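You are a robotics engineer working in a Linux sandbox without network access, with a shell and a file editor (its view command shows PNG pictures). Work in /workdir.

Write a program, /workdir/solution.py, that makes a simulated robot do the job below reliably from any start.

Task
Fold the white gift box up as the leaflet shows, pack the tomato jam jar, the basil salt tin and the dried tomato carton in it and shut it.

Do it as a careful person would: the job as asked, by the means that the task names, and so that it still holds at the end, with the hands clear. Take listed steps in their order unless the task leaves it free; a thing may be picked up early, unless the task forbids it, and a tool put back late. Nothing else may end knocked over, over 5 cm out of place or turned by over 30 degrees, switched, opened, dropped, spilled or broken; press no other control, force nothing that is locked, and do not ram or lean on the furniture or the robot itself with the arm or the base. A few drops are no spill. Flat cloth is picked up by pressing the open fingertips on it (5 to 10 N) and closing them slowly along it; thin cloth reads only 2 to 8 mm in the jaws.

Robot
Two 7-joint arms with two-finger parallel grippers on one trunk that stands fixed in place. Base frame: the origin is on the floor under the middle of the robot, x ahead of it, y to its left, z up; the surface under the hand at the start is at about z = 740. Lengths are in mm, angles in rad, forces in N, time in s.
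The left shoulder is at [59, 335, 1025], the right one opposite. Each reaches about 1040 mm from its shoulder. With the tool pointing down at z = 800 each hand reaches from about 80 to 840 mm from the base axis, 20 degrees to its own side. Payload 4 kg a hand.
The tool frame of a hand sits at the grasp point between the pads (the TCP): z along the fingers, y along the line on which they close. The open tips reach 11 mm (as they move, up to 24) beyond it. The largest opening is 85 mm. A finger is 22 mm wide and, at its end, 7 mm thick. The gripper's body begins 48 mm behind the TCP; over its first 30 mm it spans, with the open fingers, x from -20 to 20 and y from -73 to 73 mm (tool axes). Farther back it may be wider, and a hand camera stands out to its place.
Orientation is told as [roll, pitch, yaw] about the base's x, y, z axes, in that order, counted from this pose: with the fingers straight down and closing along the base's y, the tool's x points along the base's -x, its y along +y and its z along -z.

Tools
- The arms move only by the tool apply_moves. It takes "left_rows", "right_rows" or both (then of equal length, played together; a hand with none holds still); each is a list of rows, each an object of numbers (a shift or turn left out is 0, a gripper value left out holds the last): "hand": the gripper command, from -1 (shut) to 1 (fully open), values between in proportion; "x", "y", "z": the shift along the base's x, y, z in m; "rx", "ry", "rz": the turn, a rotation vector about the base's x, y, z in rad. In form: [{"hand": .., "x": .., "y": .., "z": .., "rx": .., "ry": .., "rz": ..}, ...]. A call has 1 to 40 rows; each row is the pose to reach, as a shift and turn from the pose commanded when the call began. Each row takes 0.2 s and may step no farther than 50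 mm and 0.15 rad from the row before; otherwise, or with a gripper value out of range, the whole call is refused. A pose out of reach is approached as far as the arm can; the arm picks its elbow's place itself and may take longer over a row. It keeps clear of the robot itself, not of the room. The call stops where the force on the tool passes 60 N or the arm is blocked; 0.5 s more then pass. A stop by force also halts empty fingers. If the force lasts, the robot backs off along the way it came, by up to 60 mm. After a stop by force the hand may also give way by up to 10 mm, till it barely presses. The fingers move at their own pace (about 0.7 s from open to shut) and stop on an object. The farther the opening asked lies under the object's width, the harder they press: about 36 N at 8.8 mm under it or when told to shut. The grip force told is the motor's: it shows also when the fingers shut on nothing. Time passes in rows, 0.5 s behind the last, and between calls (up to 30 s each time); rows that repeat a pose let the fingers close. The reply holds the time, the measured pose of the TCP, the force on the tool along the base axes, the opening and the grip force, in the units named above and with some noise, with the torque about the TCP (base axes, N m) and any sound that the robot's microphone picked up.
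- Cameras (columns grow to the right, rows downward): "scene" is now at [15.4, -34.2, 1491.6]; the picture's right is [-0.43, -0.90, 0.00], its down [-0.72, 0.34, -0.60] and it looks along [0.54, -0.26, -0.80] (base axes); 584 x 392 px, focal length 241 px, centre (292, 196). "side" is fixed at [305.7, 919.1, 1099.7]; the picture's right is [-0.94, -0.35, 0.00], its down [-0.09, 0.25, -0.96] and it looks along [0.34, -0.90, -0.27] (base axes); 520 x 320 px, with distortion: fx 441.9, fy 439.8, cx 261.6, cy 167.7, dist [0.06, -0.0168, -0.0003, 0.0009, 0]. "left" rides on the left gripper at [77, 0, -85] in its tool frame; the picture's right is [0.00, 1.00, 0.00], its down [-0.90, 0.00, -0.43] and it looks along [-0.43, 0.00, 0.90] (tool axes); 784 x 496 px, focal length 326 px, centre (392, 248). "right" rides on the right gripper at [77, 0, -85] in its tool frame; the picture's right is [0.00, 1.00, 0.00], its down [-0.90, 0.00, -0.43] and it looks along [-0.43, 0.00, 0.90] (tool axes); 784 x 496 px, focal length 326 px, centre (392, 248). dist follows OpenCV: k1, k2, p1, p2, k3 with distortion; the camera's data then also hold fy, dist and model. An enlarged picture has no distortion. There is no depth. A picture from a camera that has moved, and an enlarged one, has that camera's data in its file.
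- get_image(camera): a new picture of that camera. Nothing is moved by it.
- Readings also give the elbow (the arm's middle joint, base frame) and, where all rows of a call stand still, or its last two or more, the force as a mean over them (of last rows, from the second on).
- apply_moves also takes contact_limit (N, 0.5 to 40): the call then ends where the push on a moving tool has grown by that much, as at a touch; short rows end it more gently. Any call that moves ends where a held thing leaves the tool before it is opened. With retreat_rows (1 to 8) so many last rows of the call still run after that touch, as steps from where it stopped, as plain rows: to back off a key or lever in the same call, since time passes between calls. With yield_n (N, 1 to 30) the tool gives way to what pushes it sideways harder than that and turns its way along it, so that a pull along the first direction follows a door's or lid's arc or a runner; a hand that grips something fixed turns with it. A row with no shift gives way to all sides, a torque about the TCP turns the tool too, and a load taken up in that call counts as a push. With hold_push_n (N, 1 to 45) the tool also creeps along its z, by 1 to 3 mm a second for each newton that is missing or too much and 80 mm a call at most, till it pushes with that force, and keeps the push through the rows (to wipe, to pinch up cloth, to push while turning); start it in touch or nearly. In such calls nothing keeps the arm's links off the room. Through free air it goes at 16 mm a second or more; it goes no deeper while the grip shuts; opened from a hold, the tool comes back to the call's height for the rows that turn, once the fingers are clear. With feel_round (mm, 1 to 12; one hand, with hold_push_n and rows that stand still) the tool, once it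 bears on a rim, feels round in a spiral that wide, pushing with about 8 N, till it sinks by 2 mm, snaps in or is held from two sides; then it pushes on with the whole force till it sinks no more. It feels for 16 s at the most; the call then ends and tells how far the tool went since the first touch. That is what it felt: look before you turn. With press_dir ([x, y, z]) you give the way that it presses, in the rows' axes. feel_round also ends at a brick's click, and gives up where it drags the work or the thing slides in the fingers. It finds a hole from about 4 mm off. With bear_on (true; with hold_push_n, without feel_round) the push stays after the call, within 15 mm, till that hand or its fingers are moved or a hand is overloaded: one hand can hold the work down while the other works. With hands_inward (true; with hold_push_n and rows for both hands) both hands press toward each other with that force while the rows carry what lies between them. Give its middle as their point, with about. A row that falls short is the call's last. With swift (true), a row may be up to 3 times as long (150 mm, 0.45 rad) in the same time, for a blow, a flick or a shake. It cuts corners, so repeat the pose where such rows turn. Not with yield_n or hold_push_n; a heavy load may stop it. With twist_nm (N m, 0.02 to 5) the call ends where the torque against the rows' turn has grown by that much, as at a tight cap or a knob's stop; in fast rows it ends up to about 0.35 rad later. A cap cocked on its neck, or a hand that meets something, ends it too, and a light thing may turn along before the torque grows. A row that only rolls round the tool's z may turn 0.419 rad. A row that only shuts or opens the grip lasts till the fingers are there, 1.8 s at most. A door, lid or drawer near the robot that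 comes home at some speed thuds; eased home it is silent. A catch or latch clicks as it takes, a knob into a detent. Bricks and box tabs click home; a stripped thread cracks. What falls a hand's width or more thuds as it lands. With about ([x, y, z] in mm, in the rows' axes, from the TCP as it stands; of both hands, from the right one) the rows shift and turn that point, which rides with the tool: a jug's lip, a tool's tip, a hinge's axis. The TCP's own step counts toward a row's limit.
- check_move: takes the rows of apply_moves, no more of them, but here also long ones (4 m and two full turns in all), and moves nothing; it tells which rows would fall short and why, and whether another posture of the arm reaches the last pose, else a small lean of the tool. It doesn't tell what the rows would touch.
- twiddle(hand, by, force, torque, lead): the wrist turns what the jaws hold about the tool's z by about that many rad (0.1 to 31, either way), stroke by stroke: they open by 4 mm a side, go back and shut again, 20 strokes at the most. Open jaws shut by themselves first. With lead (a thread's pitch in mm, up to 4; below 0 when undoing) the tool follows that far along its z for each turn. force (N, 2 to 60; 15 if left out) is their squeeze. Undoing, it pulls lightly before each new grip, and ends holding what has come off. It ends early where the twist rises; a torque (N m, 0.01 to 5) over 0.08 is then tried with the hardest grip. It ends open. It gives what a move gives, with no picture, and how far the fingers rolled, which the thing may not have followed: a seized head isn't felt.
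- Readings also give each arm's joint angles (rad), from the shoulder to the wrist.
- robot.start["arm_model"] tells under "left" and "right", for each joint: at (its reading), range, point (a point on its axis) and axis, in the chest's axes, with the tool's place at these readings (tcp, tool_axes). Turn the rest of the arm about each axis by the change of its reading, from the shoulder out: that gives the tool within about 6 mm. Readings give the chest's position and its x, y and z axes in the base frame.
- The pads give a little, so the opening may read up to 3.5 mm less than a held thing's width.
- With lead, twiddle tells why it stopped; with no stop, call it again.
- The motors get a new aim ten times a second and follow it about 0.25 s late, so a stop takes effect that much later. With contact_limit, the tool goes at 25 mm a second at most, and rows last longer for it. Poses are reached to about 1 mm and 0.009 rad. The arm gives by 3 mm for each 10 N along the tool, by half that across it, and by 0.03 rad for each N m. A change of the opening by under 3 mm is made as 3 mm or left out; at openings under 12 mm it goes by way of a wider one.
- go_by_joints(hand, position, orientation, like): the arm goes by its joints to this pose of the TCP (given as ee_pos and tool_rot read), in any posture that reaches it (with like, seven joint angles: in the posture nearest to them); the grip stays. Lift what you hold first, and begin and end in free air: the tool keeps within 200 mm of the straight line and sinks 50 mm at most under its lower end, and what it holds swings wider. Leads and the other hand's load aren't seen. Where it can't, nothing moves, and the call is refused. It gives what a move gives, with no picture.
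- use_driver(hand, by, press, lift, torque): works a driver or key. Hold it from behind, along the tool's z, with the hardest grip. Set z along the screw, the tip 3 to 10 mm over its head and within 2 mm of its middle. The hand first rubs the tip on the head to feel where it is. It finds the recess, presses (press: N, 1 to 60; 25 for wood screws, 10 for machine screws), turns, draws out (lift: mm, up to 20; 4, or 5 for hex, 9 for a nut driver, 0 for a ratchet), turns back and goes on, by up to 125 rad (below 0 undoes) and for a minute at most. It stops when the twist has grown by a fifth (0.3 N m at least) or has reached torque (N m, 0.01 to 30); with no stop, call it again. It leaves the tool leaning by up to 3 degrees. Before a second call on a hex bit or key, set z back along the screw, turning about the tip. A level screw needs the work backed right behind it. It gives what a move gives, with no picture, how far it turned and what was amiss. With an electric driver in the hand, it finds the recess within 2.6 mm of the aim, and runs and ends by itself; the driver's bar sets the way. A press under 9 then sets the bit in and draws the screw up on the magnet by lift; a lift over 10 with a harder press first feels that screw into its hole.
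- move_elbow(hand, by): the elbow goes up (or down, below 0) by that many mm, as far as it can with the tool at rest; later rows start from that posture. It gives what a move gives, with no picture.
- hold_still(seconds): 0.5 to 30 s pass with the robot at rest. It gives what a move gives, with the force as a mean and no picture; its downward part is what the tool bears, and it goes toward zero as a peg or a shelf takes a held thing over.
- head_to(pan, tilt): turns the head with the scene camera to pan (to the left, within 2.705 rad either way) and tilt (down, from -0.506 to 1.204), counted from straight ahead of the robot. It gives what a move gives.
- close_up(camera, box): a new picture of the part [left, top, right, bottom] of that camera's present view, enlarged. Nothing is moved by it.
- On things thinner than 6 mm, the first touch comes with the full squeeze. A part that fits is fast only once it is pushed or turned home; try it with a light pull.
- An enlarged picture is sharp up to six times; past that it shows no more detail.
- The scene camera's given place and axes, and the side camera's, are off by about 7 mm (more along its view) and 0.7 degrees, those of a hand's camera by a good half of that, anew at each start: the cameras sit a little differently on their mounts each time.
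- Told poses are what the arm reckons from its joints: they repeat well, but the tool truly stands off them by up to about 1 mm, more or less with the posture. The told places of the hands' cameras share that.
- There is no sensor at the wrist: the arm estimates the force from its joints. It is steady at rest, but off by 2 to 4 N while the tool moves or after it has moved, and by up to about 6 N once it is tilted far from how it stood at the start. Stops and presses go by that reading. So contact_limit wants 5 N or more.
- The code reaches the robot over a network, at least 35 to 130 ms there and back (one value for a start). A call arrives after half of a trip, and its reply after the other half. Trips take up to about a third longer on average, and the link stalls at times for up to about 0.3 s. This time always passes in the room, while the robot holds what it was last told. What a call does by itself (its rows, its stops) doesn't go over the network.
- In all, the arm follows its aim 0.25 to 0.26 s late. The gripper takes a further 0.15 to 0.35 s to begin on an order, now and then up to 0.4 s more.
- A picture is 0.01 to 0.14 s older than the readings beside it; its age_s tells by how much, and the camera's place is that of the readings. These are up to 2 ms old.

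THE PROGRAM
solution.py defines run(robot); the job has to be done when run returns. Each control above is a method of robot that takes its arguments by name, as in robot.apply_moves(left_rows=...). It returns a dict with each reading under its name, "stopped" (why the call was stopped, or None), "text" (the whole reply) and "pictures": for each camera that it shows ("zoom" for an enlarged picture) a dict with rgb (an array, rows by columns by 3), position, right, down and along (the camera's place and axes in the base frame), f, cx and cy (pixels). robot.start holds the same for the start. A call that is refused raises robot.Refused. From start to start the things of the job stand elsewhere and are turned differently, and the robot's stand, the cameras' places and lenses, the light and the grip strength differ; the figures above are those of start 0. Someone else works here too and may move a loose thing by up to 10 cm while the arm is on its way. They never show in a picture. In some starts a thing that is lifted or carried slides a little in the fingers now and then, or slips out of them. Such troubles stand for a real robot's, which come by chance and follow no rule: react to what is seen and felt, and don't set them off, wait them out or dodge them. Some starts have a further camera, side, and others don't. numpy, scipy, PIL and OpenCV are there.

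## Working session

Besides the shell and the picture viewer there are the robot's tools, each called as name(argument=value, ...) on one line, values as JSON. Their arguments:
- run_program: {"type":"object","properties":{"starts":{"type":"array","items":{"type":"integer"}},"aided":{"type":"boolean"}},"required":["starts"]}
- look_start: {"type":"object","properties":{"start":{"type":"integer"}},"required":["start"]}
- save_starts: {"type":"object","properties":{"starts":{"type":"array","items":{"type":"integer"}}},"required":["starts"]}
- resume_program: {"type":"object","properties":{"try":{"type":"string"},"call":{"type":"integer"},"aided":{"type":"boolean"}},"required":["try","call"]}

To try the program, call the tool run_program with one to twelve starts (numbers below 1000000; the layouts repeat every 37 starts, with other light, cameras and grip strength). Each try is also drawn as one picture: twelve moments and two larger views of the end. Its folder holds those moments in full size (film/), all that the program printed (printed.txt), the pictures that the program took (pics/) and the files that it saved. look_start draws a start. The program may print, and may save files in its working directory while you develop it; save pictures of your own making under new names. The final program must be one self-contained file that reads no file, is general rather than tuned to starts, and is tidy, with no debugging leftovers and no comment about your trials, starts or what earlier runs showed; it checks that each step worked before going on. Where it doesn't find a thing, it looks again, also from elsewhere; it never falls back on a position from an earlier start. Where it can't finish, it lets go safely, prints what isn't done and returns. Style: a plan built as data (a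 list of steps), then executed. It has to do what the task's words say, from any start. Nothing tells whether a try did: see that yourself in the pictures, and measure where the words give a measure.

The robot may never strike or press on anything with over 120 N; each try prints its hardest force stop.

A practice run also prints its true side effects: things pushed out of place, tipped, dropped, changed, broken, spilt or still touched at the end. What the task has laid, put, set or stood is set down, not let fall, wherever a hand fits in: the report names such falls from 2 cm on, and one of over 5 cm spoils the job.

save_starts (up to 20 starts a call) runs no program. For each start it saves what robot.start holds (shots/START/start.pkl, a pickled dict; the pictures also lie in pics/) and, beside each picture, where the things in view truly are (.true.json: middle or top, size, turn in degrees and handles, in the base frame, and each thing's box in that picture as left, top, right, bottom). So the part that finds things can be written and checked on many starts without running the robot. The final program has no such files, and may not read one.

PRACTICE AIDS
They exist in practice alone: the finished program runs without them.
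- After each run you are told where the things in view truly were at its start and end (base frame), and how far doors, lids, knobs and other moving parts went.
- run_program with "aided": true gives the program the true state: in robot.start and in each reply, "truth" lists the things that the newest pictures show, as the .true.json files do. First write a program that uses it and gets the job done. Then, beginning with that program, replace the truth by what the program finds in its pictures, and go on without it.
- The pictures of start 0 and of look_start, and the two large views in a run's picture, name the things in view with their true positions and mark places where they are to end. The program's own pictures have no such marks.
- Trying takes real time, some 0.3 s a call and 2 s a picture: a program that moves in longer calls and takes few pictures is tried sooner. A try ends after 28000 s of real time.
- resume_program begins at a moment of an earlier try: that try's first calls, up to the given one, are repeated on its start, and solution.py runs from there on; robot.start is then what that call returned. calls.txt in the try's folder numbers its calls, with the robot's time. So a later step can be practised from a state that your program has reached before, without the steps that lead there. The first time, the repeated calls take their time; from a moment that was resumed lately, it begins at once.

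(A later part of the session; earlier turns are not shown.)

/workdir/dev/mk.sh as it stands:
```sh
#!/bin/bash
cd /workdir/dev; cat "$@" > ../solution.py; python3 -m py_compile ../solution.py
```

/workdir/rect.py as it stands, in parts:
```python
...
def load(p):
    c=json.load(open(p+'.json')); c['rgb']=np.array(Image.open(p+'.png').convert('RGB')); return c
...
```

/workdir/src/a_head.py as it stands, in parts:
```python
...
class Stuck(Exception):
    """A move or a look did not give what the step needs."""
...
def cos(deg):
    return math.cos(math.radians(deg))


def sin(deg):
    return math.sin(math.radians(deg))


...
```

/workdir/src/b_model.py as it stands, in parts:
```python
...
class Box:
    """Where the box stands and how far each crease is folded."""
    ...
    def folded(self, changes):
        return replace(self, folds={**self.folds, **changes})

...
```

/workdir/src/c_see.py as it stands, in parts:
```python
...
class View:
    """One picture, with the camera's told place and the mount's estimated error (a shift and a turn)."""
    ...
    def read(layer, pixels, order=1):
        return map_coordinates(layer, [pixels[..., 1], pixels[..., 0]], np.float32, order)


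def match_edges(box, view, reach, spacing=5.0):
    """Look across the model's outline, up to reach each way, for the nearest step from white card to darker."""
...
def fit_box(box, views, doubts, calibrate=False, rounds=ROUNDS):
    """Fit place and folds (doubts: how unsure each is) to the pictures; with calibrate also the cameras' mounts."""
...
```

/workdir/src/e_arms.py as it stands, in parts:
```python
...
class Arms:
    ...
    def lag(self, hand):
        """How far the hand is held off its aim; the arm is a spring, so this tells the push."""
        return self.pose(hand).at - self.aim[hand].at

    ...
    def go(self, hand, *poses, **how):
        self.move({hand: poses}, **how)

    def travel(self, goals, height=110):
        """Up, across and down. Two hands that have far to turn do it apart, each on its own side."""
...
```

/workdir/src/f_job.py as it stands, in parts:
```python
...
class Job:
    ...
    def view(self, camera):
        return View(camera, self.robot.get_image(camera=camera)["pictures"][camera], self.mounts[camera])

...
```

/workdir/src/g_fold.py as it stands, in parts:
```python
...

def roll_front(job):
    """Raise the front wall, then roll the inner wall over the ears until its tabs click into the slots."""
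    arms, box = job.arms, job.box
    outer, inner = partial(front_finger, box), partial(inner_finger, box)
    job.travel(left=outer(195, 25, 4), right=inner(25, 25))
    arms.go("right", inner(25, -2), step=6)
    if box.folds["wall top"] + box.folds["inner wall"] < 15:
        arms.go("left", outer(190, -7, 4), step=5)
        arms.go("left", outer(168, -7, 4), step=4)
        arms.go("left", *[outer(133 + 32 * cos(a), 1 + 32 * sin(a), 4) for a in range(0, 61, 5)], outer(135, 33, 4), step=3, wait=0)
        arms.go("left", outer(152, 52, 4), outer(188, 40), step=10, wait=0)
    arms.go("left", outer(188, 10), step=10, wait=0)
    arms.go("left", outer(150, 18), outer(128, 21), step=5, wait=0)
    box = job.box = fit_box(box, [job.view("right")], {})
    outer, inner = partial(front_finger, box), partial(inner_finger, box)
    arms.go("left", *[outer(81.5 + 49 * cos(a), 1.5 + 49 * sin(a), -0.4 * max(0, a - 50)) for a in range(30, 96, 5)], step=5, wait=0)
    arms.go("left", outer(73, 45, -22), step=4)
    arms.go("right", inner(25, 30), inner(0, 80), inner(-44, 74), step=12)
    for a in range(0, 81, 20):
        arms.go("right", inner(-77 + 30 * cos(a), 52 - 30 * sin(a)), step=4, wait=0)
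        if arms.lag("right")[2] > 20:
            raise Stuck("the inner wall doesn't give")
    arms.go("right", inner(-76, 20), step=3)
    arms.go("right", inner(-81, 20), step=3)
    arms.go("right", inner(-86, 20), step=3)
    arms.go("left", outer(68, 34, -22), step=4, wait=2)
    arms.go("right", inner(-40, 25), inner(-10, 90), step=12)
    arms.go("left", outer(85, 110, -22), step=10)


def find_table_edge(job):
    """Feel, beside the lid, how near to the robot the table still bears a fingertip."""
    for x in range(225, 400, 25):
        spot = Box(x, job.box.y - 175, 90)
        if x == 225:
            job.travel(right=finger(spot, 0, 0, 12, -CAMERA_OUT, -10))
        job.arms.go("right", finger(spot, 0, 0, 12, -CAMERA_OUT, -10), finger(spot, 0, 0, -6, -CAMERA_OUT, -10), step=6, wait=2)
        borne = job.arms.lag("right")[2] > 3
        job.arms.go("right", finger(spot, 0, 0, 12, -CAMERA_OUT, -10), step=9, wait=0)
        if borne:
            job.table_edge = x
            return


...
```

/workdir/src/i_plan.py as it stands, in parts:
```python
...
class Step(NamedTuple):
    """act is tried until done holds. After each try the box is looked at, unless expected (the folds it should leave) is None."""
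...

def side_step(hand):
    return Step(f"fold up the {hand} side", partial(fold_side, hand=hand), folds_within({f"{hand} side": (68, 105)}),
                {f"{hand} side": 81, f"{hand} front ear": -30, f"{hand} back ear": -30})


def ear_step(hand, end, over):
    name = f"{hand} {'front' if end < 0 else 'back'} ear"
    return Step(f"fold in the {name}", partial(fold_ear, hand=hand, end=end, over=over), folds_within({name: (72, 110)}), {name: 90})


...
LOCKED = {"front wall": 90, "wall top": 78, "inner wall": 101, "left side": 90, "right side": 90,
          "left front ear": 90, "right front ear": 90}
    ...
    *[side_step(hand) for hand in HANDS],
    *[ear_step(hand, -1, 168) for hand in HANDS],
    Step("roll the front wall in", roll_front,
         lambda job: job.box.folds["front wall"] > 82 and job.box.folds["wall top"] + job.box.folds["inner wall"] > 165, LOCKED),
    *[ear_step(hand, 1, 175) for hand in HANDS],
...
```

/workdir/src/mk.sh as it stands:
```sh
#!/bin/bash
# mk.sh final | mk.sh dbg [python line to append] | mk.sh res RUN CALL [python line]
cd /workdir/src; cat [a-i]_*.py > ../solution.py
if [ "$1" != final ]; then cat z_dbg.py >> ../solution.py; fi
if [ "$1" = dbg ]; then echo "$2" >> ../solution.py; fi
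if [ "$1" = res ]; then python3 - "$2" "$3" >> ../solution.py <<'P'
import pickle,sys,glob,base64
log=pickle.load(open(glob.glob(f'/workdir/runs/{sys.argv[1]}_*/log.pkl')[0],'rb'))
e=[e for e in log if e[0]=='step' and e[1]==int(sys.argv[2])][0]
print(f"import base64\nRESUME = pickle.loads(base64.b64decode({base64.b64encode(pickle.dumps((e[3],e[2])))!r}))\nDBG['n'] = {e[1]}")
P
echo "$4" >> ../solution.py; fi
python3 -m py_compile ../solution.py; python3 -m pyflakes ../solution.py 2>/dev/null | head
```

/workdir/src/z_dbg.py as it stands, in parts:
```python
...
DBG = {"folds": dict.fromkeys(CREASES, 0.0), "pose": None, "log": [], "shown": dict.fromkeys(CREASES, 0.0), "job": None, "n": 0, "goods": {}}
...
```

```bash
cd /workdir; cat dev/roll_ok.py; cat runs/033_start4/printed.txt | head -60; head -80 runs/050_start4/calls.txt | cut -c1-100 | sed -n 55,75p
```

```text
def run(robot):
    g, F = begin(robot); s=1
    h, o = HAND[s], HAND[-s]
    L = lambda a, w, lean=4: F.tip(0, -a, w, s * 180, lean_v=lean, grip=SHUT, off=(-11, 0, TIP))
    A = lambda v, w, lean=28: F.tip(0, v, w, 0, lean_u=-s * 8, lean_v=lean, grip=SHUT, off=(-11, 0, TIP))
    travel(g, **{h: L(195,25), o: A(25,25)})
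    go(g, o, [A(25,-2)], step=6, wait=1)
    hinge,length,pre=133,48.3,13
    go(g, h, [L(hinge + length + 9, -7)], step=5, wait=1); show(g,"down",F)
    go(g, h, [L(hinge + length - pre, -7)], step=4, wait=1); show(g,"pre",F,hands=[h])
    go(g,h,[L(hinge + (length - pre-3) * math.cos(t), 1.0 + (length - pre-3) * math.sin(t)) for t in np.radians(np.arange(0, 61, 5))]+[L(135,33)],step=3); show(g,f"arc",F,hands=[h])
    go(g,h,[L(152,52),L(188,40,0),L(188,10,0)],step=10); show(g,f"off",F,hands=[h])
    go(g,h,[L(150,18,0),L(128,21,0)],step=5); show(g,"push",F,hands=[h])
    F = true_frame(g.last)
    go(g,h,[L(81.5+49*math.cos(math.radians(t)),1.5+49*math.sin(math.radians(t)),-max(0,t-50)*0.4) for t in np.arange(30,96,5)],step=5); show(g,"up",F,hands=[h])
    go(g,h,[L(73,45,-22)],step=4,wait=1); show(g,"ridge",F,hands=[h])
    go(g,o,[A(25,30),A(0,80),A(-44,74)],step=12,wait=1); show(g,"above",F)
    for t in (0,20,40,60,80):
        go(g,o,[A(-77+30*math.cos(math.radians(t)),52-30*math.sin(math.radians(t)))],step=4); show(g,f"{t}",F)
        if g.force(o)[2]>35: return
    for v in (-76,-81,-86):
        go(g,o,[A(v,20)],step=3,wait=1); show(g,f"{v}",F)
    go(g,h,[L(68,34,-22)],step=4,wait=2); show(g,"press",F)
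    g.call("get_image",camera=o)
    go(g,o,[A(-40,25),A(-10,90)],step=12,wait=1); show(g,"A off",F)
    go(g,h,[L(85,110,-22)],step=10,wait=2); show(g,"B off",F)
    g.call("get_image",camera=o)
[down] t=124.7 Ltip=[-0.6,-201.6,0.6] e=6.8 f=[1,2,9] Rtip=[1.3,35.1,7.5] e=14.6 f=[-5,5,23] box=[495.0,180.0,741.0],82.0,0 LS=78 RS=82 LFE=92 RFE=89 LBE=-24 RBE=-36
[pre] t=126.6 Ltip=[0.7,-188.8,0.7] e=11.2 f=[-1,-14,1] box=[490.0,183.0,741.0],81.0,0 
[arc] t=131.2 Ltip=[0.0,-147.4,34.9] e=1.7 f=[0,-4,1] box=[488.0,184.0,741.0],81.0,0 FW=9 WT=19 IW=56
[off] t=134.0 Ltip=[0.5,-198.6,10.7] e=1.0 f=[-2,-2,2] box=[489.0,184.0,741.0],81.0,0 FW=0 WT=6 IW=26
[push] t=137.1 Ltip=[-0.4,-141.1,23.3] e=3.0 f=[0,-5,0] box=[489.0,184.0,741.0],81.0,0 FW=9 WT=20 IW=62
[up] t=140.9 Ltip=[-2.9,-90.3,56.1] e=9.9 f=[-4,-2,13] box=[489.0,184.0,741.0],81.0,0 FW=79 WT=24 IW=59
[ridge] t=142.1 Ltip=[-3.0,-86.6,56.2] e=16.0 f=[-2,-1,21] box=[489.0,184.0,741.0],81.0,0 FW=82 IW=55
[above] t=145.3 Ltip=[-3.0,-86.8,56.1] e=16.0 f=[-2,-1,22] Rtip=[-0.4,-33.6,68.9] e=0.8 f=[1,2,1] box=[489.0,184.0,742.0],81.0,0 
[0] t=147.1 Ltip=[-2.7,-88.8,55.6] e=16.0 f=[-3,-5,20] Rtip=[-0.1,-33.7,54.3] e=8.3 f=[-4,9,14] box=[489.0,184.0,741.0],81.0,0 FW=79 WT=29 IW=68
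[20] t=148.2 Ltip=[-2.8,-88.1,55.0] e=15.2 f=[-2,-5,20] Rtip=[0.3,-34.3,40.2] e=6.0 f=[-1,7,8] box=[489.0,184.0,742.0],81.0,0 LS=86 RS=85 LFE=89 RFE=88 WT=37 IW=78
[40] t=149.4 Ltip=[-2.7,-86.5,55.3] e=15.0 f=[-3,-3,23] Rtip=[1.8,-38.3,29.8] e=6.5 f=[1,8,7] box=[489.0,184.0,743.0],81.0,1 LS=88 RS=88 FW=82 WT=34 IW=95 BW=-1
[60] t=150.6 Ltip=[-2.6,-87.1,55.3] e=15.2 f=[-3,-3,21] Rtip=[1.7,-46.4,21.4] e=6.0 f=[0,8,4] box=[490.0,184.0,749.0],81.0,6 LS=89 RS=89 RFE=89 FW=87 WT=30 IW=114
[80] t=151.8 Ltip=[-2.5,-86.9,55.1] e=15.0 f=[-2,-3,22] Rtip=[0.8,-57.9,16.2] e=4.2 f=[2,5,2] box=[490.0,184.0,755.0],81.0,9 FW=90 WT=36 IW=126
[-76] t=153.0 Ltip=[-2.5,-86.9,54.9] e=14.8 f=[-2,-3,21] Rtip=[0.8,-61.2,14.5] e=5.1 f=[1,6,3] box=[491.0,184.0,756.0],81.0,10 WT=40 IW=127
[-81] t=154.1 Ltip=[-2.4,-86.9,54.8] e=14.7 f=[-2,-3,21] Rtip=[0.9,-62.9,13.4] e=8.3 f=[1,9,2] box=[491.0,184.0,757.0],81.0,11 WT=45 IW=126
[-86] t=155.3 Ltip=[-2.3,-86.8,54.3] e=14.2 f=[-2,-4,20] Rtip=[1.2,-66.5,13.2] e=9.7 f=[1,11,1] box=[491.0,184.0,757.0],81.0,11 WT=54 IW=123
[press] t=157.1 Ltip=[-2.2,-86.0,52.1] e=23.6 f=[-3,-4,33] Rtip=[1.0,-68.2,12.9] e=8.1 f=[2,9,1] box=[492.0,184.0,758.0],81.0,12 WT=80 IW=100 heard: click, click
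[A off] t=159.9 Ltip=[-2.3,-84.9,52.0] e=23.2 f=[-2,-2,33] Rtip=[-0.5,0.4,85.5] e=1.1 f=[1,1,0] box=[491.0,184.0,756.0],81.0,10 IW=99
[B off] t=162.5 Ltip=[-0.3,-94.6,105.6] e=0.7 f=[-1,1,-1] Rtip=[-0.4,-0.1,85.0] e=0.4 f=[1,1,0] box=[490.0,185.0,742.0],81.0,0 BW=-0
55 128.7 s apply_moves
56 134.9 s apply_moves
57 137.7 s apply_moves
58 140.8 s apply_moves
59 140.9 s get_image
60 141.1 s get_image
61 145.3 s apply_moves
62 146.9 s apply_moves
63 153.1 s apply_moves
64 155.9 s apply_moves
65 159.1 s apply_moves
66 159.2 s get_image
67 159.3 s get_image
68 169.2 s apply_moves
69 171.2 s apply_moves
70 173.1 s apply_moves
71 175.3 s apply_moves
72 177.2 s apply_moves
73 181.8 s apply_moves
74 183.8 s apply_moves
75 185.0 s apply_moves
```

```bash
cd /workdir/src; cat > x_exp.py <<'E'

def roll_front2(job):
    arms, box = job.arms, job.box
    outer, inner = partial(front_finger, box), partial(inner_finger, box)
    job.travel(left=outer(195, 25, 4), right=inner(25, 25))
    arms.go("right", inner(25, -5), step=6)
    arms.go("left", outer(190, -7, 4), step=5)
    arms.go("left", outer(168, -7, 4), step=4)
    arms.go("left", *[outer(133 + 32 * cos(a), 1 + 32 * sin(a), 4) for a in range(0, 61, 5)], outer(135, 33, 4), step=3, wait=0)
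    arms.go("left", outer(152, 52, 4), outer(188, 40), outer(188, 10), step=10, wait=0)
    box = job.box = fit_box(box.folded({"wall top": 5, "inner wall": 28}), [job.view("right")], {"wall top": 5, "inner wall": 10})
    print(box.x, box.y, box.yaw, box.folds["wall top"], box.folds["inner wall"], DBG["pose"])
    outer, inner = partial(front_finger, box), partial(inner_finger, box)
    arms.go("left", outer(150, 13), outer(132, 15), step=5, wait=0)
    arms.go("left", outer(126, 17), step=5, wait=0)
    for a in range(25, 96, 10):
        arms.go("left", outer(81.5 + 47 * cos(a), 1.5 + 47 * sin(a), -0.4 * max(0, a - 50)), step=5, wait=0)
    job.view("left"); job.view("right")
    arms.go("left", outer(76, 45, -22), step=4)
    job.view("left"); job.view("right")
    arms.go("right", inner(25, 30), inner(0, 80), inner(-44, 74), step=12)
    job.view("left"); job.view("right")
    for a in range(0, 81, 20):
        arms.go("right", inner(-77 + 30 * cos(a), 52 - 30 * sin(a)), step=4, wait=0)
    arms.go("right", inner(-76, 20), step=3)
    arms.go("right", inner(-81, 20), step=3)
    arms.go("right", inner(-86, 20), step=3)
    arms.go("left", outer(68, 34, -22), step=4, wait=2)
    arms.go("right", inner(-40, 25), inner(-10, 90), step=12)
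    arms.go("left", outer(85, 110, -22), step=10)

PLAN = [s._replace(act=roll_front2, tries=1) if s.name == "roll the front wall in" else s for s in PLAN]
UNTIL = "roll the front wall in"
E
./mk.sh res 050 67 "$(cat x_exp.py)"
```

```text
(no output)
```

resume_program(try="runs/050_start4", call=67, aided=true)

```text
start 4: the program ran to its end; ended at 227 s after 41 calls; force stops 0; side effects: gift lid is still touched; gift flap is still touched; gift right dust is still touched; gift left dust is still touched; picture: runs/051_start4/film.png
truly, at the start (base frame, mm): white gift box middle [597.0, 168.0, 741.0], turned 64.0 degrees; tomato jam jar middle [598.0, -97.0, 759.0], turned 9.0 degrees; white gift box inside top [596.0, 168.0, 743.0], turned 64.0 degrees; basil salt tin middle [475.0, -203.0, 753.0], turned -123.0 degrees; dried tomato carton middle [805.0, -182.0, 753.0], turned 0.0 degrees; white gift box back wall middle [502.0, 214.0, 741.0], turned to -0.0 degrees (shut 90.0, open 0.0); white gift box lid middle [412.0, 257.0, 741.0], turned to 0.0 degrees (shut 90.0, open 0.0); white gift box right back ear middle [551.0, 313.0, 741.0], turned to 0.0 degrees (shut 90.0, open 0.0); white gift box right lid wing middle [452.0, 349.0, 741.0], turned to 0.0 degrees (shut 90.0, open 0.0); white gift box left lid wing middle [365.0, 168.0, 741.0], turned to 0.0 degrees (shut 90.0, open 0.0); white gift box left back ear middle [455.0, 114.0, 741.0], turned to 0.0 degrees (shut 90.0, open 0.0); white gift box lid flap middle [325.0, 299.0, 741.0], turned to 0.0 degrees (shut 90.0, open 0.0); white gift box right side middle [645.0, 267.0, 741.0], turned to 0.0 degrees (shut 90.0, open 0.0); white gift box left side middle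 [549.0, 68.0, 741.0], turned to 0.0 degrees (shut 90.0, open 0.0); white gift box front wall middle [693.0, 122.0, 741.0], turned to -0.0 degrees (shut 90.0, open 0.0); white gift box right front ear middle [742.0, 221.0, 741.0], turned to -0.0 degrees (shut 90.0, open 0.0)
truly, at the end (base frame, mm): white gift box middle [428.0, 184.0, 742.0], turned 86.0 degrees; tomato jam jar middle [598.0, -97.0, 759.0], turned 9.0 degrees; white gift box inside top [426.0, 184.0, 743.0], turned 86.0 degrees; basil salt tin middle [475.0, -203.0, 753.0], turned -123.0 degrees; dried tomato carton middle [805.0, -182.0, 753.0], turned 0.0 degrees; white gift box right side middle [435.0, 274.0, 765.0], turned to 80.0 degrees (shut 90.0, open 0.0); white gift box left side middle [421.0, 93.0, 765.0], turned to 79.6 degrees (shut 90.0, open 0.0); white gift box right front ear middle [514.0, 239.0, 770.0], turned to 84.4 degrees (shut 90.0, open 0.0); white gift box left front ear middle [511.0, 113.0, 770.0], turned to 69.3 degrees (shut 90.0, open 0.0); white gift box right back ear middle [335.0, 296.0, 763.0], turned to -31.5 degrees (shut 90.0, open 0.0); white gift box inner wall middle [562.0, 173.0, 791.0], turned to 45.0 degrees (shut 90.0, open 0.0); white gift box left back ear middle [319.0, 88.0, 763.0], turned to -30.3 degrees (shut 90.0, open 0.0); white gift box front wall middle [531.0, 176.0, 753.0], turned to 28.4 degrees (shut 90.0, open 0.0); white gift box wall top middle [555.0, 174.0, 766.0], turned to 4.0 degrees (shut 90.0, open 0.0); white gift box back wall middle [323.0, 192.0, 742.0], turned to -0.3 degrees (shut 90.0, open 0.0); white gift box right lid wing middle [227.0, 300.0, 742.0], turned to 0.0 degrees (shut 90.0, open 0.0)
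truly, parts that move: white gift box back wall turns from 90 (shut) to 0 (open) degrees: -0 at the start, -0.5 to -0 on the way, -0.3 at the end; white gift box lid turns from 90 (shut) to 0 (open) degrees: 0 at the start, 0 to 0.3 on the way, 0.3 at the end; white gift box right back ear turns from 90 (shut) to 0 (open) degrees: 0 at the start, -47 to 0.1 on the way, -31.5 at the end; white gift box right lid wing turns from 90 (shut) to 0 (open) degrees: 0 at the start, 0 to 0 on the way, 0 at the end; white gift box left lid wing turns from 90 (shut) to 0 (open) degrees: 0 at the start, 0 to 0 on the way, 0 at the end; white gift box left back ear turns from 90 (shut) to 0 (open) degrees: 0 at the start, -49.3 to 0.1 on the way, -30.3 at the end; white gift box lid flap turns from 90 (shut) to 0 (open) degrees: 0 at the start, 0 to 0 on the way, -0 at the end; white gift box right side turns from 90 (shut) to 0 (open) degrees: 0 at the start, 0 to 152.8 on the way, 80 at the end
497.62667806945547 168.8876502003113 83.43265271826822 5.0 28.0 (488.0, 173.0, 87.0, 0)
108 t=227  the front wall in x1  look 428,185,85.6 FW=28 WT=14 IW=35 LS=81 RS=80 LFE=83 RFE=68 err 0.4,0.9,-0.4 WT:14!4 IW:35!45
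Not done: roll the front wall in
```

```bash
cd /workdir/runs/051_start4; cut -c1-200 moves.txt | head -32; ls pics | head -30
```

```text
== roll the front wall in
69 t=170.0 roll_front2:1239 L[0.4,-206.0,24.6] e1.2 f[0,-2,0] R[0.3,35.1,20.1] e0.6 f[1,1,3] elb-67 box492,169,87,0 FW=0 WT=-0 IW=-0 BW=-0 LID=0
70 t=171.8 roll_front2:1240 L[-0.0,-205.9,25.6] e0.2 f[0,-1,1] R[1.3,34.0,7.2] e17.2 f[-6,5,28] elb-58 box493,170,87,0 LBE=-33
71 t=173.9 roll_front2:1241 L[-0.4,-201.9,0.8] e7.1 f[1,1,10] R[1.5,33.8,7.2] e17.2 f[-6,5,27] elb-58 box493,170,87,0
72 t=175.9 roll_front2:1242 L[0.6,-191.1,0.9] e13.4 f[0,-18,4] R[4.0,36.9,7.5] e18.0 f[-4,8,27] elb-58 box489,172,87,0
73 t=180.5 roll_front2:1243 L[1.1,-155.0,47.1] e15.8 f[2,-9,15] R[5.0,38.4,7.3] e18.4 f[-3,10,27] elb-58 box487,173,87,0 WT=6 IW=70
74 t=183.1 roll_front2:1244 L[-0.5,-198.2,9.6] e1.1 f[-1,-1,1] R[5.2,38.1,7.4] e18.4 f[-3,9,26] elb-58 box488,173,87,0 WT=2 IW=33
76 t=186.0 roll_front2:1248 L[-0.7,-143.5,15.1] e0.9 f[-2,-3,0] R[3.1,43.8,7.4] e18.4 f[-3,9,26] elb-58 box488,173,87,0 FW=5 WT=12 IW=68
77 t=187.0 roll_front2:1249 L[-0.4,-139.1,18.2] e2.3 f[-3,-6,1] R[3.4,43.7,7.3] e18.4 f[-3,9,26] elb-58 box488,173,87,0 FW=8 IW=70
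78 t=187.7 roll_front2:1251 L[-0.8,-138.1,22.5] e3.2 f[-2,-6,0] R[3.5,43.7,7.3] e18.4 f[-3,9,26] elb-58 box488,174,87,0 FW=13 IW=65
79 t=188.7 roll_front2:1251 L[-0.7,-134.8,30.7] e4.2 f[-1,-7,1] R[3.5,43.7,7.3] e18.4 f[-3,9,26] elb-58 box488,174,87,0 FW=22 IW=59
80 t=189.7 roll_front2:1251 L[-0.9,-130.4,37.6] e5.3 f[-2,-8,2] R[3.6,43.7,7.3] e18.4 f[-3,9,26] elb-58 box488,174,87,0 FW=30 IW=57
81 t=190.7 roll_front2:1251 L[-1.1,-124.9,43.7] e6.6 f[-1,-9,4] R[3.6,43.7,7.3] e18.4 f[-3,9,26] elb-58 box488,174,87,0 FW=38
82 t=191.7 roll_front2:1251 L[-1.5,-117.4,48.8] e7.7 f[-3,-8,6] R[3.6,43.7,7.3] e18.4 f[-3,9,26] elb-58 box488,174,87,0 FW=47
83 t=192.7 roll_front2:1251 L[-1.7,-109.2,52.6] e9.0 f[-2,-7,9] R[3.7,43.7,7.3] e18.5 f[-3,9,27] elb-58 box488,174,87,0 FW=56
84 t=193.7 roll_front2:1251 L[-2.3,-101.4,54.6] e10.5 f[-3,-8,13] R[3.7,43.7,7.3] e18.5 f[-3,9,26] elb-58 box488,174,87,0 FW=64 IW=60
85 t=194.6 roll_front2:1251 L[-2.7,-91.7,54.7] e10.8 f[-4,-5,15] R[3.7,43.7,7.3] e18.5 f[-2,9,26] elb-58 box488,174,87,0 FW=72 WT=13 IW=67 LFE=86 RFE=86
88 t=196.0 roll_front2:1253 L[-2.8,-91.0,53.8] e14.1 f[-4,-5,18] R[3.7,43.7,7.3] e18.5 f[-2,8,26] elb-58 box488,174,87,0 IW=70
91 t=199.4 roll_front2:1255 L[-2.8,-90.6,53.8] e13.9 f[-4,-6,18] R[0.1,-34.5,69.3] e0.5 f[2,2,1] elb-100 box488,174,87,0
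94 t=201.4 roll_front2:1258 L[0.1,-86.2,41.4] e0.5 f[0,0,0] R[-0.0,-36.8,46.7] e0.5 f[1,1,3] elb-92 box441,178,88,0 FW=39 WT=3 IW=42 RFE=84
95 t=202.6 roll_front2:1258 L[0.1,-86.2,40.9] e0.0 f[0,-1,1] R[0.6,-39.3,36.8] e0.6 f[1,1,2] elb-88 box441,178,88,0
96 t=203.8 roll_front2:1258 L[0.3,-86.0,40.7] e0.3 f[0,-1,1] R[0.6,-44.4,28.2] e0.9 f[2,1,2] elb-85 box441,178,88,0 RBE=-32
97 t=205.0 roll_front2:1258 L[0.3,-86.5,40.5] e0.5 f[0,-2,0] R[0.8,-51.8,21.5] e1.1 f[2,3,3] elb-85 box442,178,88,0 FW=33
98 t=206.1 roll_front2:1258 L[0.5,-87.7,40.7] e1.4 f[1,-3,-1] R[2.1,-58.6,19.7] e4.7 f[1,7,5] elb-85 box447,179,88,0 FW=30 WT=9 IW=59
99 t=207.3 roll_front2:1259 L[0.4,-88.0,41.2] e1.8 f[1,-3,0] R[2.8,-62.5,18.9] e6.1 f[0,7,8] elb-86 box449,179,88,0 FW=28 WT=11 IW=67
100 t=208.5 roll_front2:1260 L[0.5,-88.1,41.4] e1.9 f[1,-3,0] R[3.1,-66.9,18.8] e6.5 f[0,9,8] elb-88 box452,179,88,0 IW=74 LS=80
101 t=209.7 roll_front2:1261 L[0.5,-88.3,41.7] e2.2 f[0,-4,1] R[3.6,-71.3,19.2] e7.4 f[0,10,8] elb-89 box455,180,88,0 FW=26 WT=13 IW=80 RFE=82
102 t=211.4 roll_front2:1262 L[0.2,-85.5,33.1] e7.8 f[0,-10,3] R[3.6,-69.2,15.8] e7.9 f[0,11,4] elb-88 box447,181,87,0 FW=15 IW=87 RFE=72
103 t=214.2 roll_front2:1263 L[0.2,-78.6,29.8] e0.5 f[-2,1,1] R[0.6,0.4,85.6] e1.3 f[2,1,0] elb-99 box428,184,85,0 FW=28 WT=4 IW=45 RFE=69
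104 t=216.6 roll_front2:1264 L[0.2,-95.3,105.8] e0.2 f[0,1,0] R[0.5,0.2,85.3] e0.9 f[2,2,0] elb-99 box428,184,85,0
106 t=227.2 views_of_box:572 L[79.3,63.9,150.0] e0.3 f[0,0,1] R[-78.9,45.9,150.3] e0.6 f[0,0,1] elb-137 box428,184,86,0 RBE=-30
  look 428,185,85.6 FW=28 WT=14 IW=35 LS=81 RS=80 LFE=83 RFE=68 err 0.4,0.9,-0.4 WT:14!4 IW:35!45
087_right.json
087_right.png
097_right.json
097_right.png
109_left.json
109_left.png
110_right.json
110_right.png
112_left.json
112_left.png
113_right.json
113_right.png
115_left.json
115_left.png
116_right.json
116_right.png
133_left.json
133_left.png
134_right.json
134_right.png
```

```bash
cd /workdir; cat t_flat.py | head -50; cat > tl.py <<'E'
import pickle,json,glob,sys,os,numpy as np,cv2,time
from PIL import Image
src="".join(open(f).read() for f in sorted(glob.glob('/workdir/src/[a-i]_*.py')))
exec(src)
def pic(path):
    d=json.load(open(path.replace('.png','.json'))); d['rgb']=np.array(Image.open(path).convert('RGB')); return d
def rundir(r): return glob.glob(f'/workdir/runs/{int(r):03d}_*')[0]
def log(r): return pickle.load(open(rundir(r)+'/log.pkl','rb'))
def pics(r):
    """list of (n, camera, pose, folds, goods, path)"""
    L=[e for e in log(r) if e[0]=='pic']
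    P=sorted(glob.glob(rundir(r)+'/pics/*.png'),key=lambda p:int(os.path.basename(p).split('_')[0]))
    return L,P
def draw(p,view,box,reach=3,scale=2):
    im=cv2.resize(p['rgb'],None,fx=scale,fy=scale,interpolation=cv2.INTER_CUBIC)
    index,flat,pixels,per_mm,miss=match_edges(box,view,reach)
    for q,m in zip(pixels,miss):
        cv2.circle(im,tuple(int(round((c+0.5)*scale-0.5)) for c in q),2,(0,200,0) if abs(m)<1.5 else (255,0,0),-1)
    return im
def save(ims,path='/workdir/v.png',cols=2,width=1500):
    while len(ims)%cols: ims.append(np.zeros_like(ims[0]))
    im=np.vstack([np.hstack(ims[i:i+cols]) for i in range(0,len(ims),cols)])
    if im.shape[1]>width: im=cv2.resize(im,None,fx=width/im.shape[1],fy=width/im.shape[1],interpolation=cv2.INTER_AREA)
    Image.fromarray(im).save(path)
E
cat > t1.py <<'E'
from tl import *
L,P=pics(51); print([(e[1],e[2]) for e in L]); print([os.path.basename(p) for p in P])
mounts=[e for e in log(51) if e[0]=='look'][0][4]
ims=[]
for e,path in list(zip(L,P[1:]))[:4]:
    p=pic(path); v=View(e[2],p,mounts[e[2]]); ims.append(draw(p,v,Box(*e[3][:3],e[4])))
save(ims)
E
python3 t1.py
```

```text
import pickle,json,glob,time,sys
exec(''.join(open(f'/workdir/src/{n}.py').read() for n in ('a_head','b_model','c_see')))
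from PIL import Image
def draw(box,view,rgb):
    im=np.ascontiguousarray(rgb.copy()); 
    index, flat, pixels, per_mm, miss=match_edges(box,view,3)
    for p,m in zip(pixels,miss): cv2.circle(im,tuple(np.round(p*16).astype(int).tolist()),16,(0,255,0) if abs(m)<1.5 else (255,0,0),-1,cv2.LINE_AA,4)
    return im
if __name__=='__main__':
  W=Image.new('RGB',(784*2,496*2)); k=0
  for s in range(27):
    d=pickle.load(open(f'shots/{s}/start.pkl','rb'))
    T={}
    for f in glob.glob(f'shots/{s}/pics/*.true.json'):
        for t in json.load(open(f))['things']: T[t['name']]=t
    b=T['white gift box']; t0=time.time()
    views=[View(c,d['pictures'][c],np.zeros(6)) for c in ('scene','left','right')]
    cands=search_box(Box(580,60,50),views,200,180); t1=time.time()
    B=fit_box(cands[0],views,{},True)
    print(s,np.round([cands[0].x-b['centre'][0],cands[0].y-b['centre'][1],wrap(cands[0].yaw-b['yaw'])],1),np.round([B.x-b['centre'][0],B.y-b['centre'][1],wrap(B.yaw-b['yaw'])],1),[agreement(B,[v]) for v in views],f'{t1-t0:.1f} {time.time()-t1:.1f}')
    if s in (0,7,19,21): W.paste(Image.fromarray(draw(B,views[1],d['pictures']['left']['rgb'])),((k%2)*784,(k//2)*496)); k+=1
  W.save('/tmp/a.png')
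[(75, 'right'), (86, 'left'), (87, 'right'), (89, 'left'), (90, 'right'), (92, 'left'), (93, 'right'), (107, 'left'), (108, 'right')]
['087_right.png', '097_right.png', '109_left.png', '110_right.png', '112_left.png', '113_right.png', '115_left.png', '116_right.png', '133_left.png', '134_right.png']
```

View /workdir/v.png

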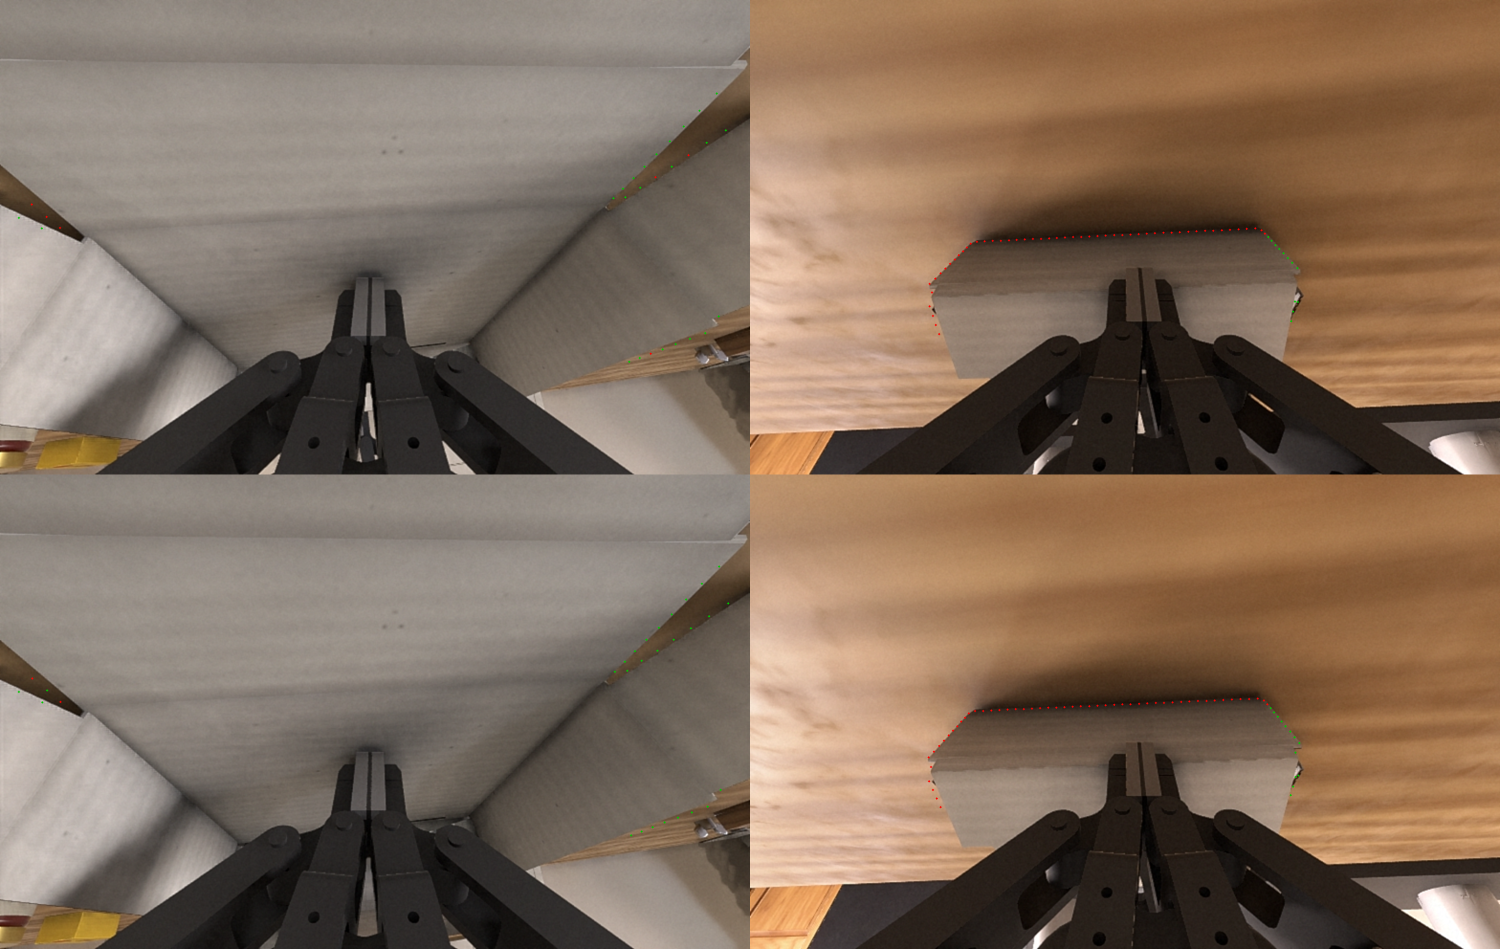

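```bash
cd /workdir/src; python3 - <<'E'
s=open('g_fold.py').read()
a=s.index('def roll_front(job):'); b=s.index('def find_table_edge')
s=s[:a]+'''def curl_inner_wall(job):
    """Break the inner wall's crease while the front wall still lies flat."""
    arms = job.arms
    outer, inner = partial(front_finger, job.box), partial(inner_finger, job.box)
    job.travel(left=outer(195, 25, 4), right=inner(25, 25))
    arms.go("right", inner(25, -5), step=6)
    arms.go("left", outer(190, -7, 4), step=5)
    arms.go("left", outer(168, -7, 4), step=4)
    arms.go("left", *[outer(133 + 32 * cos(a), 1 + 32 * sin(a), 4) for a in range(0, 61, 5)], outer(135, 33, 4), step=3, wait=0)
    arms.go("left", outer(152, 52, 4), outer(188, 60), step=10, wait=0)


def roll_front(job):
    """Raise the front wall, then roll the inner wall over the ears until its tabs click into the slots."""
    arms = job.arms
    outer, inner = partial(front_finger, job.box), partial(inner_finger, job.box)
    job.travel(left=outer(195, 12), right=inner(25, 25))
    arms.go("right", inner(25, -5), step=6)
    arms.go("left", outer(150, 13), outer(132, 15), outer(126, 18), step=5, wait=0)
    arms.go("left", *[outer(81.5 + 47 * cos(a), 1.5 + 47 * sin(a), -0.4 * max(0, a - 50)) for a in range(25, 96, 5)], step=5, wait=0)
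    arms.go("left", outer(73, 45, -22), step=4)
    if arms.lag("left")[2] < 6:
        raise Stuck("the fingertip isn't on top of the front wall")
    arms.go("right", inner(25, 30), inner(0, 80), inner(-44, 74), step=12)
    for a in range(0, 81, 20):
        arms.go("right", inner(-77 + 30 * cos(a), 52 - 30 * sin(a)), step=4, wait=0)
        if arms.lag("right")[2] > 20 or arms.lag("left")[2] < 4:
            raise Stuck("the inner wall doesn't roll in")
    arms.go("right", inner(-76, 20), step=3)
    arms.go("right", inner(-81, 20), step=3)
    arms.go("right", inner(-86, 20), step=3)
    arms.go("left", outer(68, 34, -22), step=4, wait=2)
    arms.go("right", inner(-40, 25), inner(-10, 90), step=12)
    arms.go("left", outer(85, 110, -22), step=10)


'''+s[b:]
open('g_fold.py','w').write(s)
s=open('i_plan.py').read()
s=s.replace('''    Step("roll the front wall in", roll_front,
         lambda job: job.box.folds["front wall"] > 82 and job.box.folds["wall top"] + job.box.folds["inner wall"] > 165, LOCKED),''','''    Step("crease the inner wall", curl_inner_wall, lambda job: rolled(job) > 15, {"inner wall": 29, "wall top": 4}),
    Step("roll the front wall in", roll_front, lambda job: job.box.folds["front wall"] > 82 and rolled(job) > 165, LOCKED),''')
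s=s.replace('''def side_step(hand):''','''def rolled(job):
    return job.box.folds["wall top"] + job.box.folds["inner wall"]


def side_step(hand):''').replace("ear_step(hand, -1, 168)","ear_step(hand, -1, 172)")
open('i_plan.py','w').write(s)
E
./mk.sh res 050 67
```

```text
(no output)
```

resume_program(try="runs/050_start4", call=67, aided=true)

```text
start 4: the program ran to its end; ended at 464 s after 118 calls; force stops 0; side effects: gift inner is still touched; picture: runs/052_start4/film.png
truly, at the start (base frame, mm): white gift box middle [597.0, 168.0, 741.0], turned 64.0 degrees; tomato jam jar middle [598.0, -97.0, 759.0], turned 9.0 degrees; white gift box inside top [596.0, 168.0, 743.0], turned 64.0 degrees; basil salt tin middle [475.0, -203.0, 753.0], turned -123.0 degrees; dried tomato carton middle [805.0, -182.0, 753.0], turned 0.0 degrees; white gift box back wall middle [502.0, 214.0, 741.0], turned to -0.0 degrees (shut 90.0, open 0.0); white gift box lid middle [412.0, 257.0, 741.0], turned to 0.0 degrees (shut 90.0, open 0.0); white gift box right back ear middle [551.0, 313.0, 741.0], turned to 0.0 degrees (shut 90.0, open 0.0); white gift box right lid wing middle [452.0, 349.0, 741.0], turned to 0.0 degrees (shut 90.0, open 0.0); white gift box left lid wing middle [365.0, 168.0, 741.0], turned to 0.0 degrees (shut 90.0, open 0.0); white gift box left back ear middle [455.0, 114.0, 741.0], turned to 0.0 degrees (shut 90.0, open 0.0); white gift box lid flap middle [325.0, 299.0, 741.0], turned to 0.0 degrees (shut 90.0, open 0.0); white gift box right side middle [645.0, 267.0, 741.0], turned to 0.0 degrees (shut 90.0, open 0.0); white gift box left side middle [549.0, 68.0, 741.0], turned to 0.0 degrees (shut 90.0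, open 0.0); white gift box front wall middle [693.0, 122.0, 741.0], turned to -0.0 degrees (shut 90.0, open 0.0); white gift box right front ear middle [742.0, 221.0, 741.0], turned to -0.0 degrees (shut 90.0, open 0.0)
truly, at the end (base frame, mm): white gift box middle [482.0, 249.0, 785.0], turned 90.0 degrees; tomato jam jar middle [598.0, -97.0, 759.0], turned 9.0 degrees; white gift box inside top [480.0, 249.0, 786.0], turned 90.0 degrees; basil salt tin middle [475.0, -203.0, 753.0], turned -123.0 degrees; dried tomato carton middle [805.0, -182.0, 753.0], turned 0.0 degrees; white gift box inner wall middle [578.0, 248.0, 899.0], turned to -1.6 degrees (shut 90.0, open 0.0); white gift box wall top middle [578.0, 248.0, 872.0], turned to 35.3 degrees (shut 90.0, open 0.0); white gift box front wall middle [565.0, 248.0, 849.0], turned to 23.4 degrees (shut 90.0, open 0.0); white gift box right front ear middle [536.0, 312.0, 854.0], turned to 82.3 degrees (shut 90.0, open 0.0); white gift box left front ear middle [535.0, 184.0, 855.0], turned to 81.8 degrees (shut 90.0, open 0.0); white gift box left side middle [469.0, 156.0, 805.0], turned to 76.1 degrees (shut 90.0, open 0.0); white gift box right side middle [470.0, 340.0, 805.0], turned to 77.2 degrees (shut 90.0, open 0.0); white gift box right back ear middle [400.0, 314.0, 768.0], turned to 88.8 degrees (shut 90.0, open 0.0); white gift box left back ear middle [399.0, 183.0, 768.0], turned to 89.1 degrees (shut 90.0, open 0.0); white gift box back wall middle [389.0, 249.0, 742.0], turned to 32.6 degrees (shut 90.0, open 0.0); box leaflet middle [908.0, 215.0, 873.0], turned -81.0 degrees
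truly, parts that move: white gift box back wall turns from 90 (shut) to 0 (open) degrees: -0 at the start, -1.6 to 90.7 on the way, 32.6 at the end; white gift box lid turns from 90 (shut) to 0 (open) degrees: 0 at the start, -0.8 to 10.9 on the way, -0.4 at the end; white gift box right back ear turns from 90 (shut) to 0 (open) degrees: 0 at the start, -33.1 to 172 on the way, 88.8 at the end; white gift box right lid wing turns from 90 (shut) to 0 (open) degrees: 0 at the start, 0 to 172 on the way, 92.6 at the end; white gift box left lid wing turns from 90 (shut) to 0 (open) degrees: 0 at the start, 0 to 172 on the way, 92.5 at the end; white gift box left back ear turns from 90 (shut) to 0 (open) degrees: 0 at the start, -32.5 to 172 on the way, 89.1 at the end; white gift box lid flap turns from 90 (shut) to 0 (open) degrees: 0 at the start, 0 to 99.6 on the way, 52.3 at the end; white gift box right side turns from 90 (shut) to 0 (open) degrees: 0 at the start, 0 to 88.6 on the way, 77.2 at the end
78 t=194 ase the inner wall x1  look 488,172,87.0 IW=24 WT=8 err 0.4,1.2,-0.0 WT:8!2 IW:24!33
100 t=248  the front wall in x1  look 490,174,86.9 FW=91 WT=80 IW=106 LS=89 RS=89 LFE=90 RFE=90 err -0.3,1.0,-0.1 WT:80!72
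107 t=266  the left back ear x1  look 491,175,86.8 LBE=92 err -0.4,0.6,-0.2
114 t=284 the right back ear x1  look 491,175,86.8 RBE=91 err 0.1,0.7,-0.2 IW:115!108
117 t=291 d the table's edge x1
125 t=306 lid onto the table x1  look 569,170,90.1  err -0.4,0.5,0.1 FW:103!52 WT:73!41 IW:111!70 LFE:99!85 RFE:100!84
135 t=329 ease the left wing x1  look 571,169,91.2 LW=94 err -0.5,0.7,0.2 WT:55!41 IW:57!70
145 t=353 ase the right wing x1  look 570,169,91.1 RW=93 err 0.3,1.0,0.1 WT:54!41 IW:57!70
158 t=390 crease the flap x1  look 573,169,91.1 FL=53 err 0.4,1.3,0.1 WT:55!41 IW:56!70
172 t=440 d up the back wall x1  look 574,170,91.0 BW=37 LID=-2 err -0.5,1.7,-0.0 WT:51!41 IW:61!70 FL:62!52
bring the tray near: the front wall isn't between the fingers
185 t=464 ring the tray near x1
bring the tray near: the box can't be made out
Not done: bring the tray near; pack the basil salt tin; pack the tomato jam jar; pack the dried tomato carton; shut the lid
```

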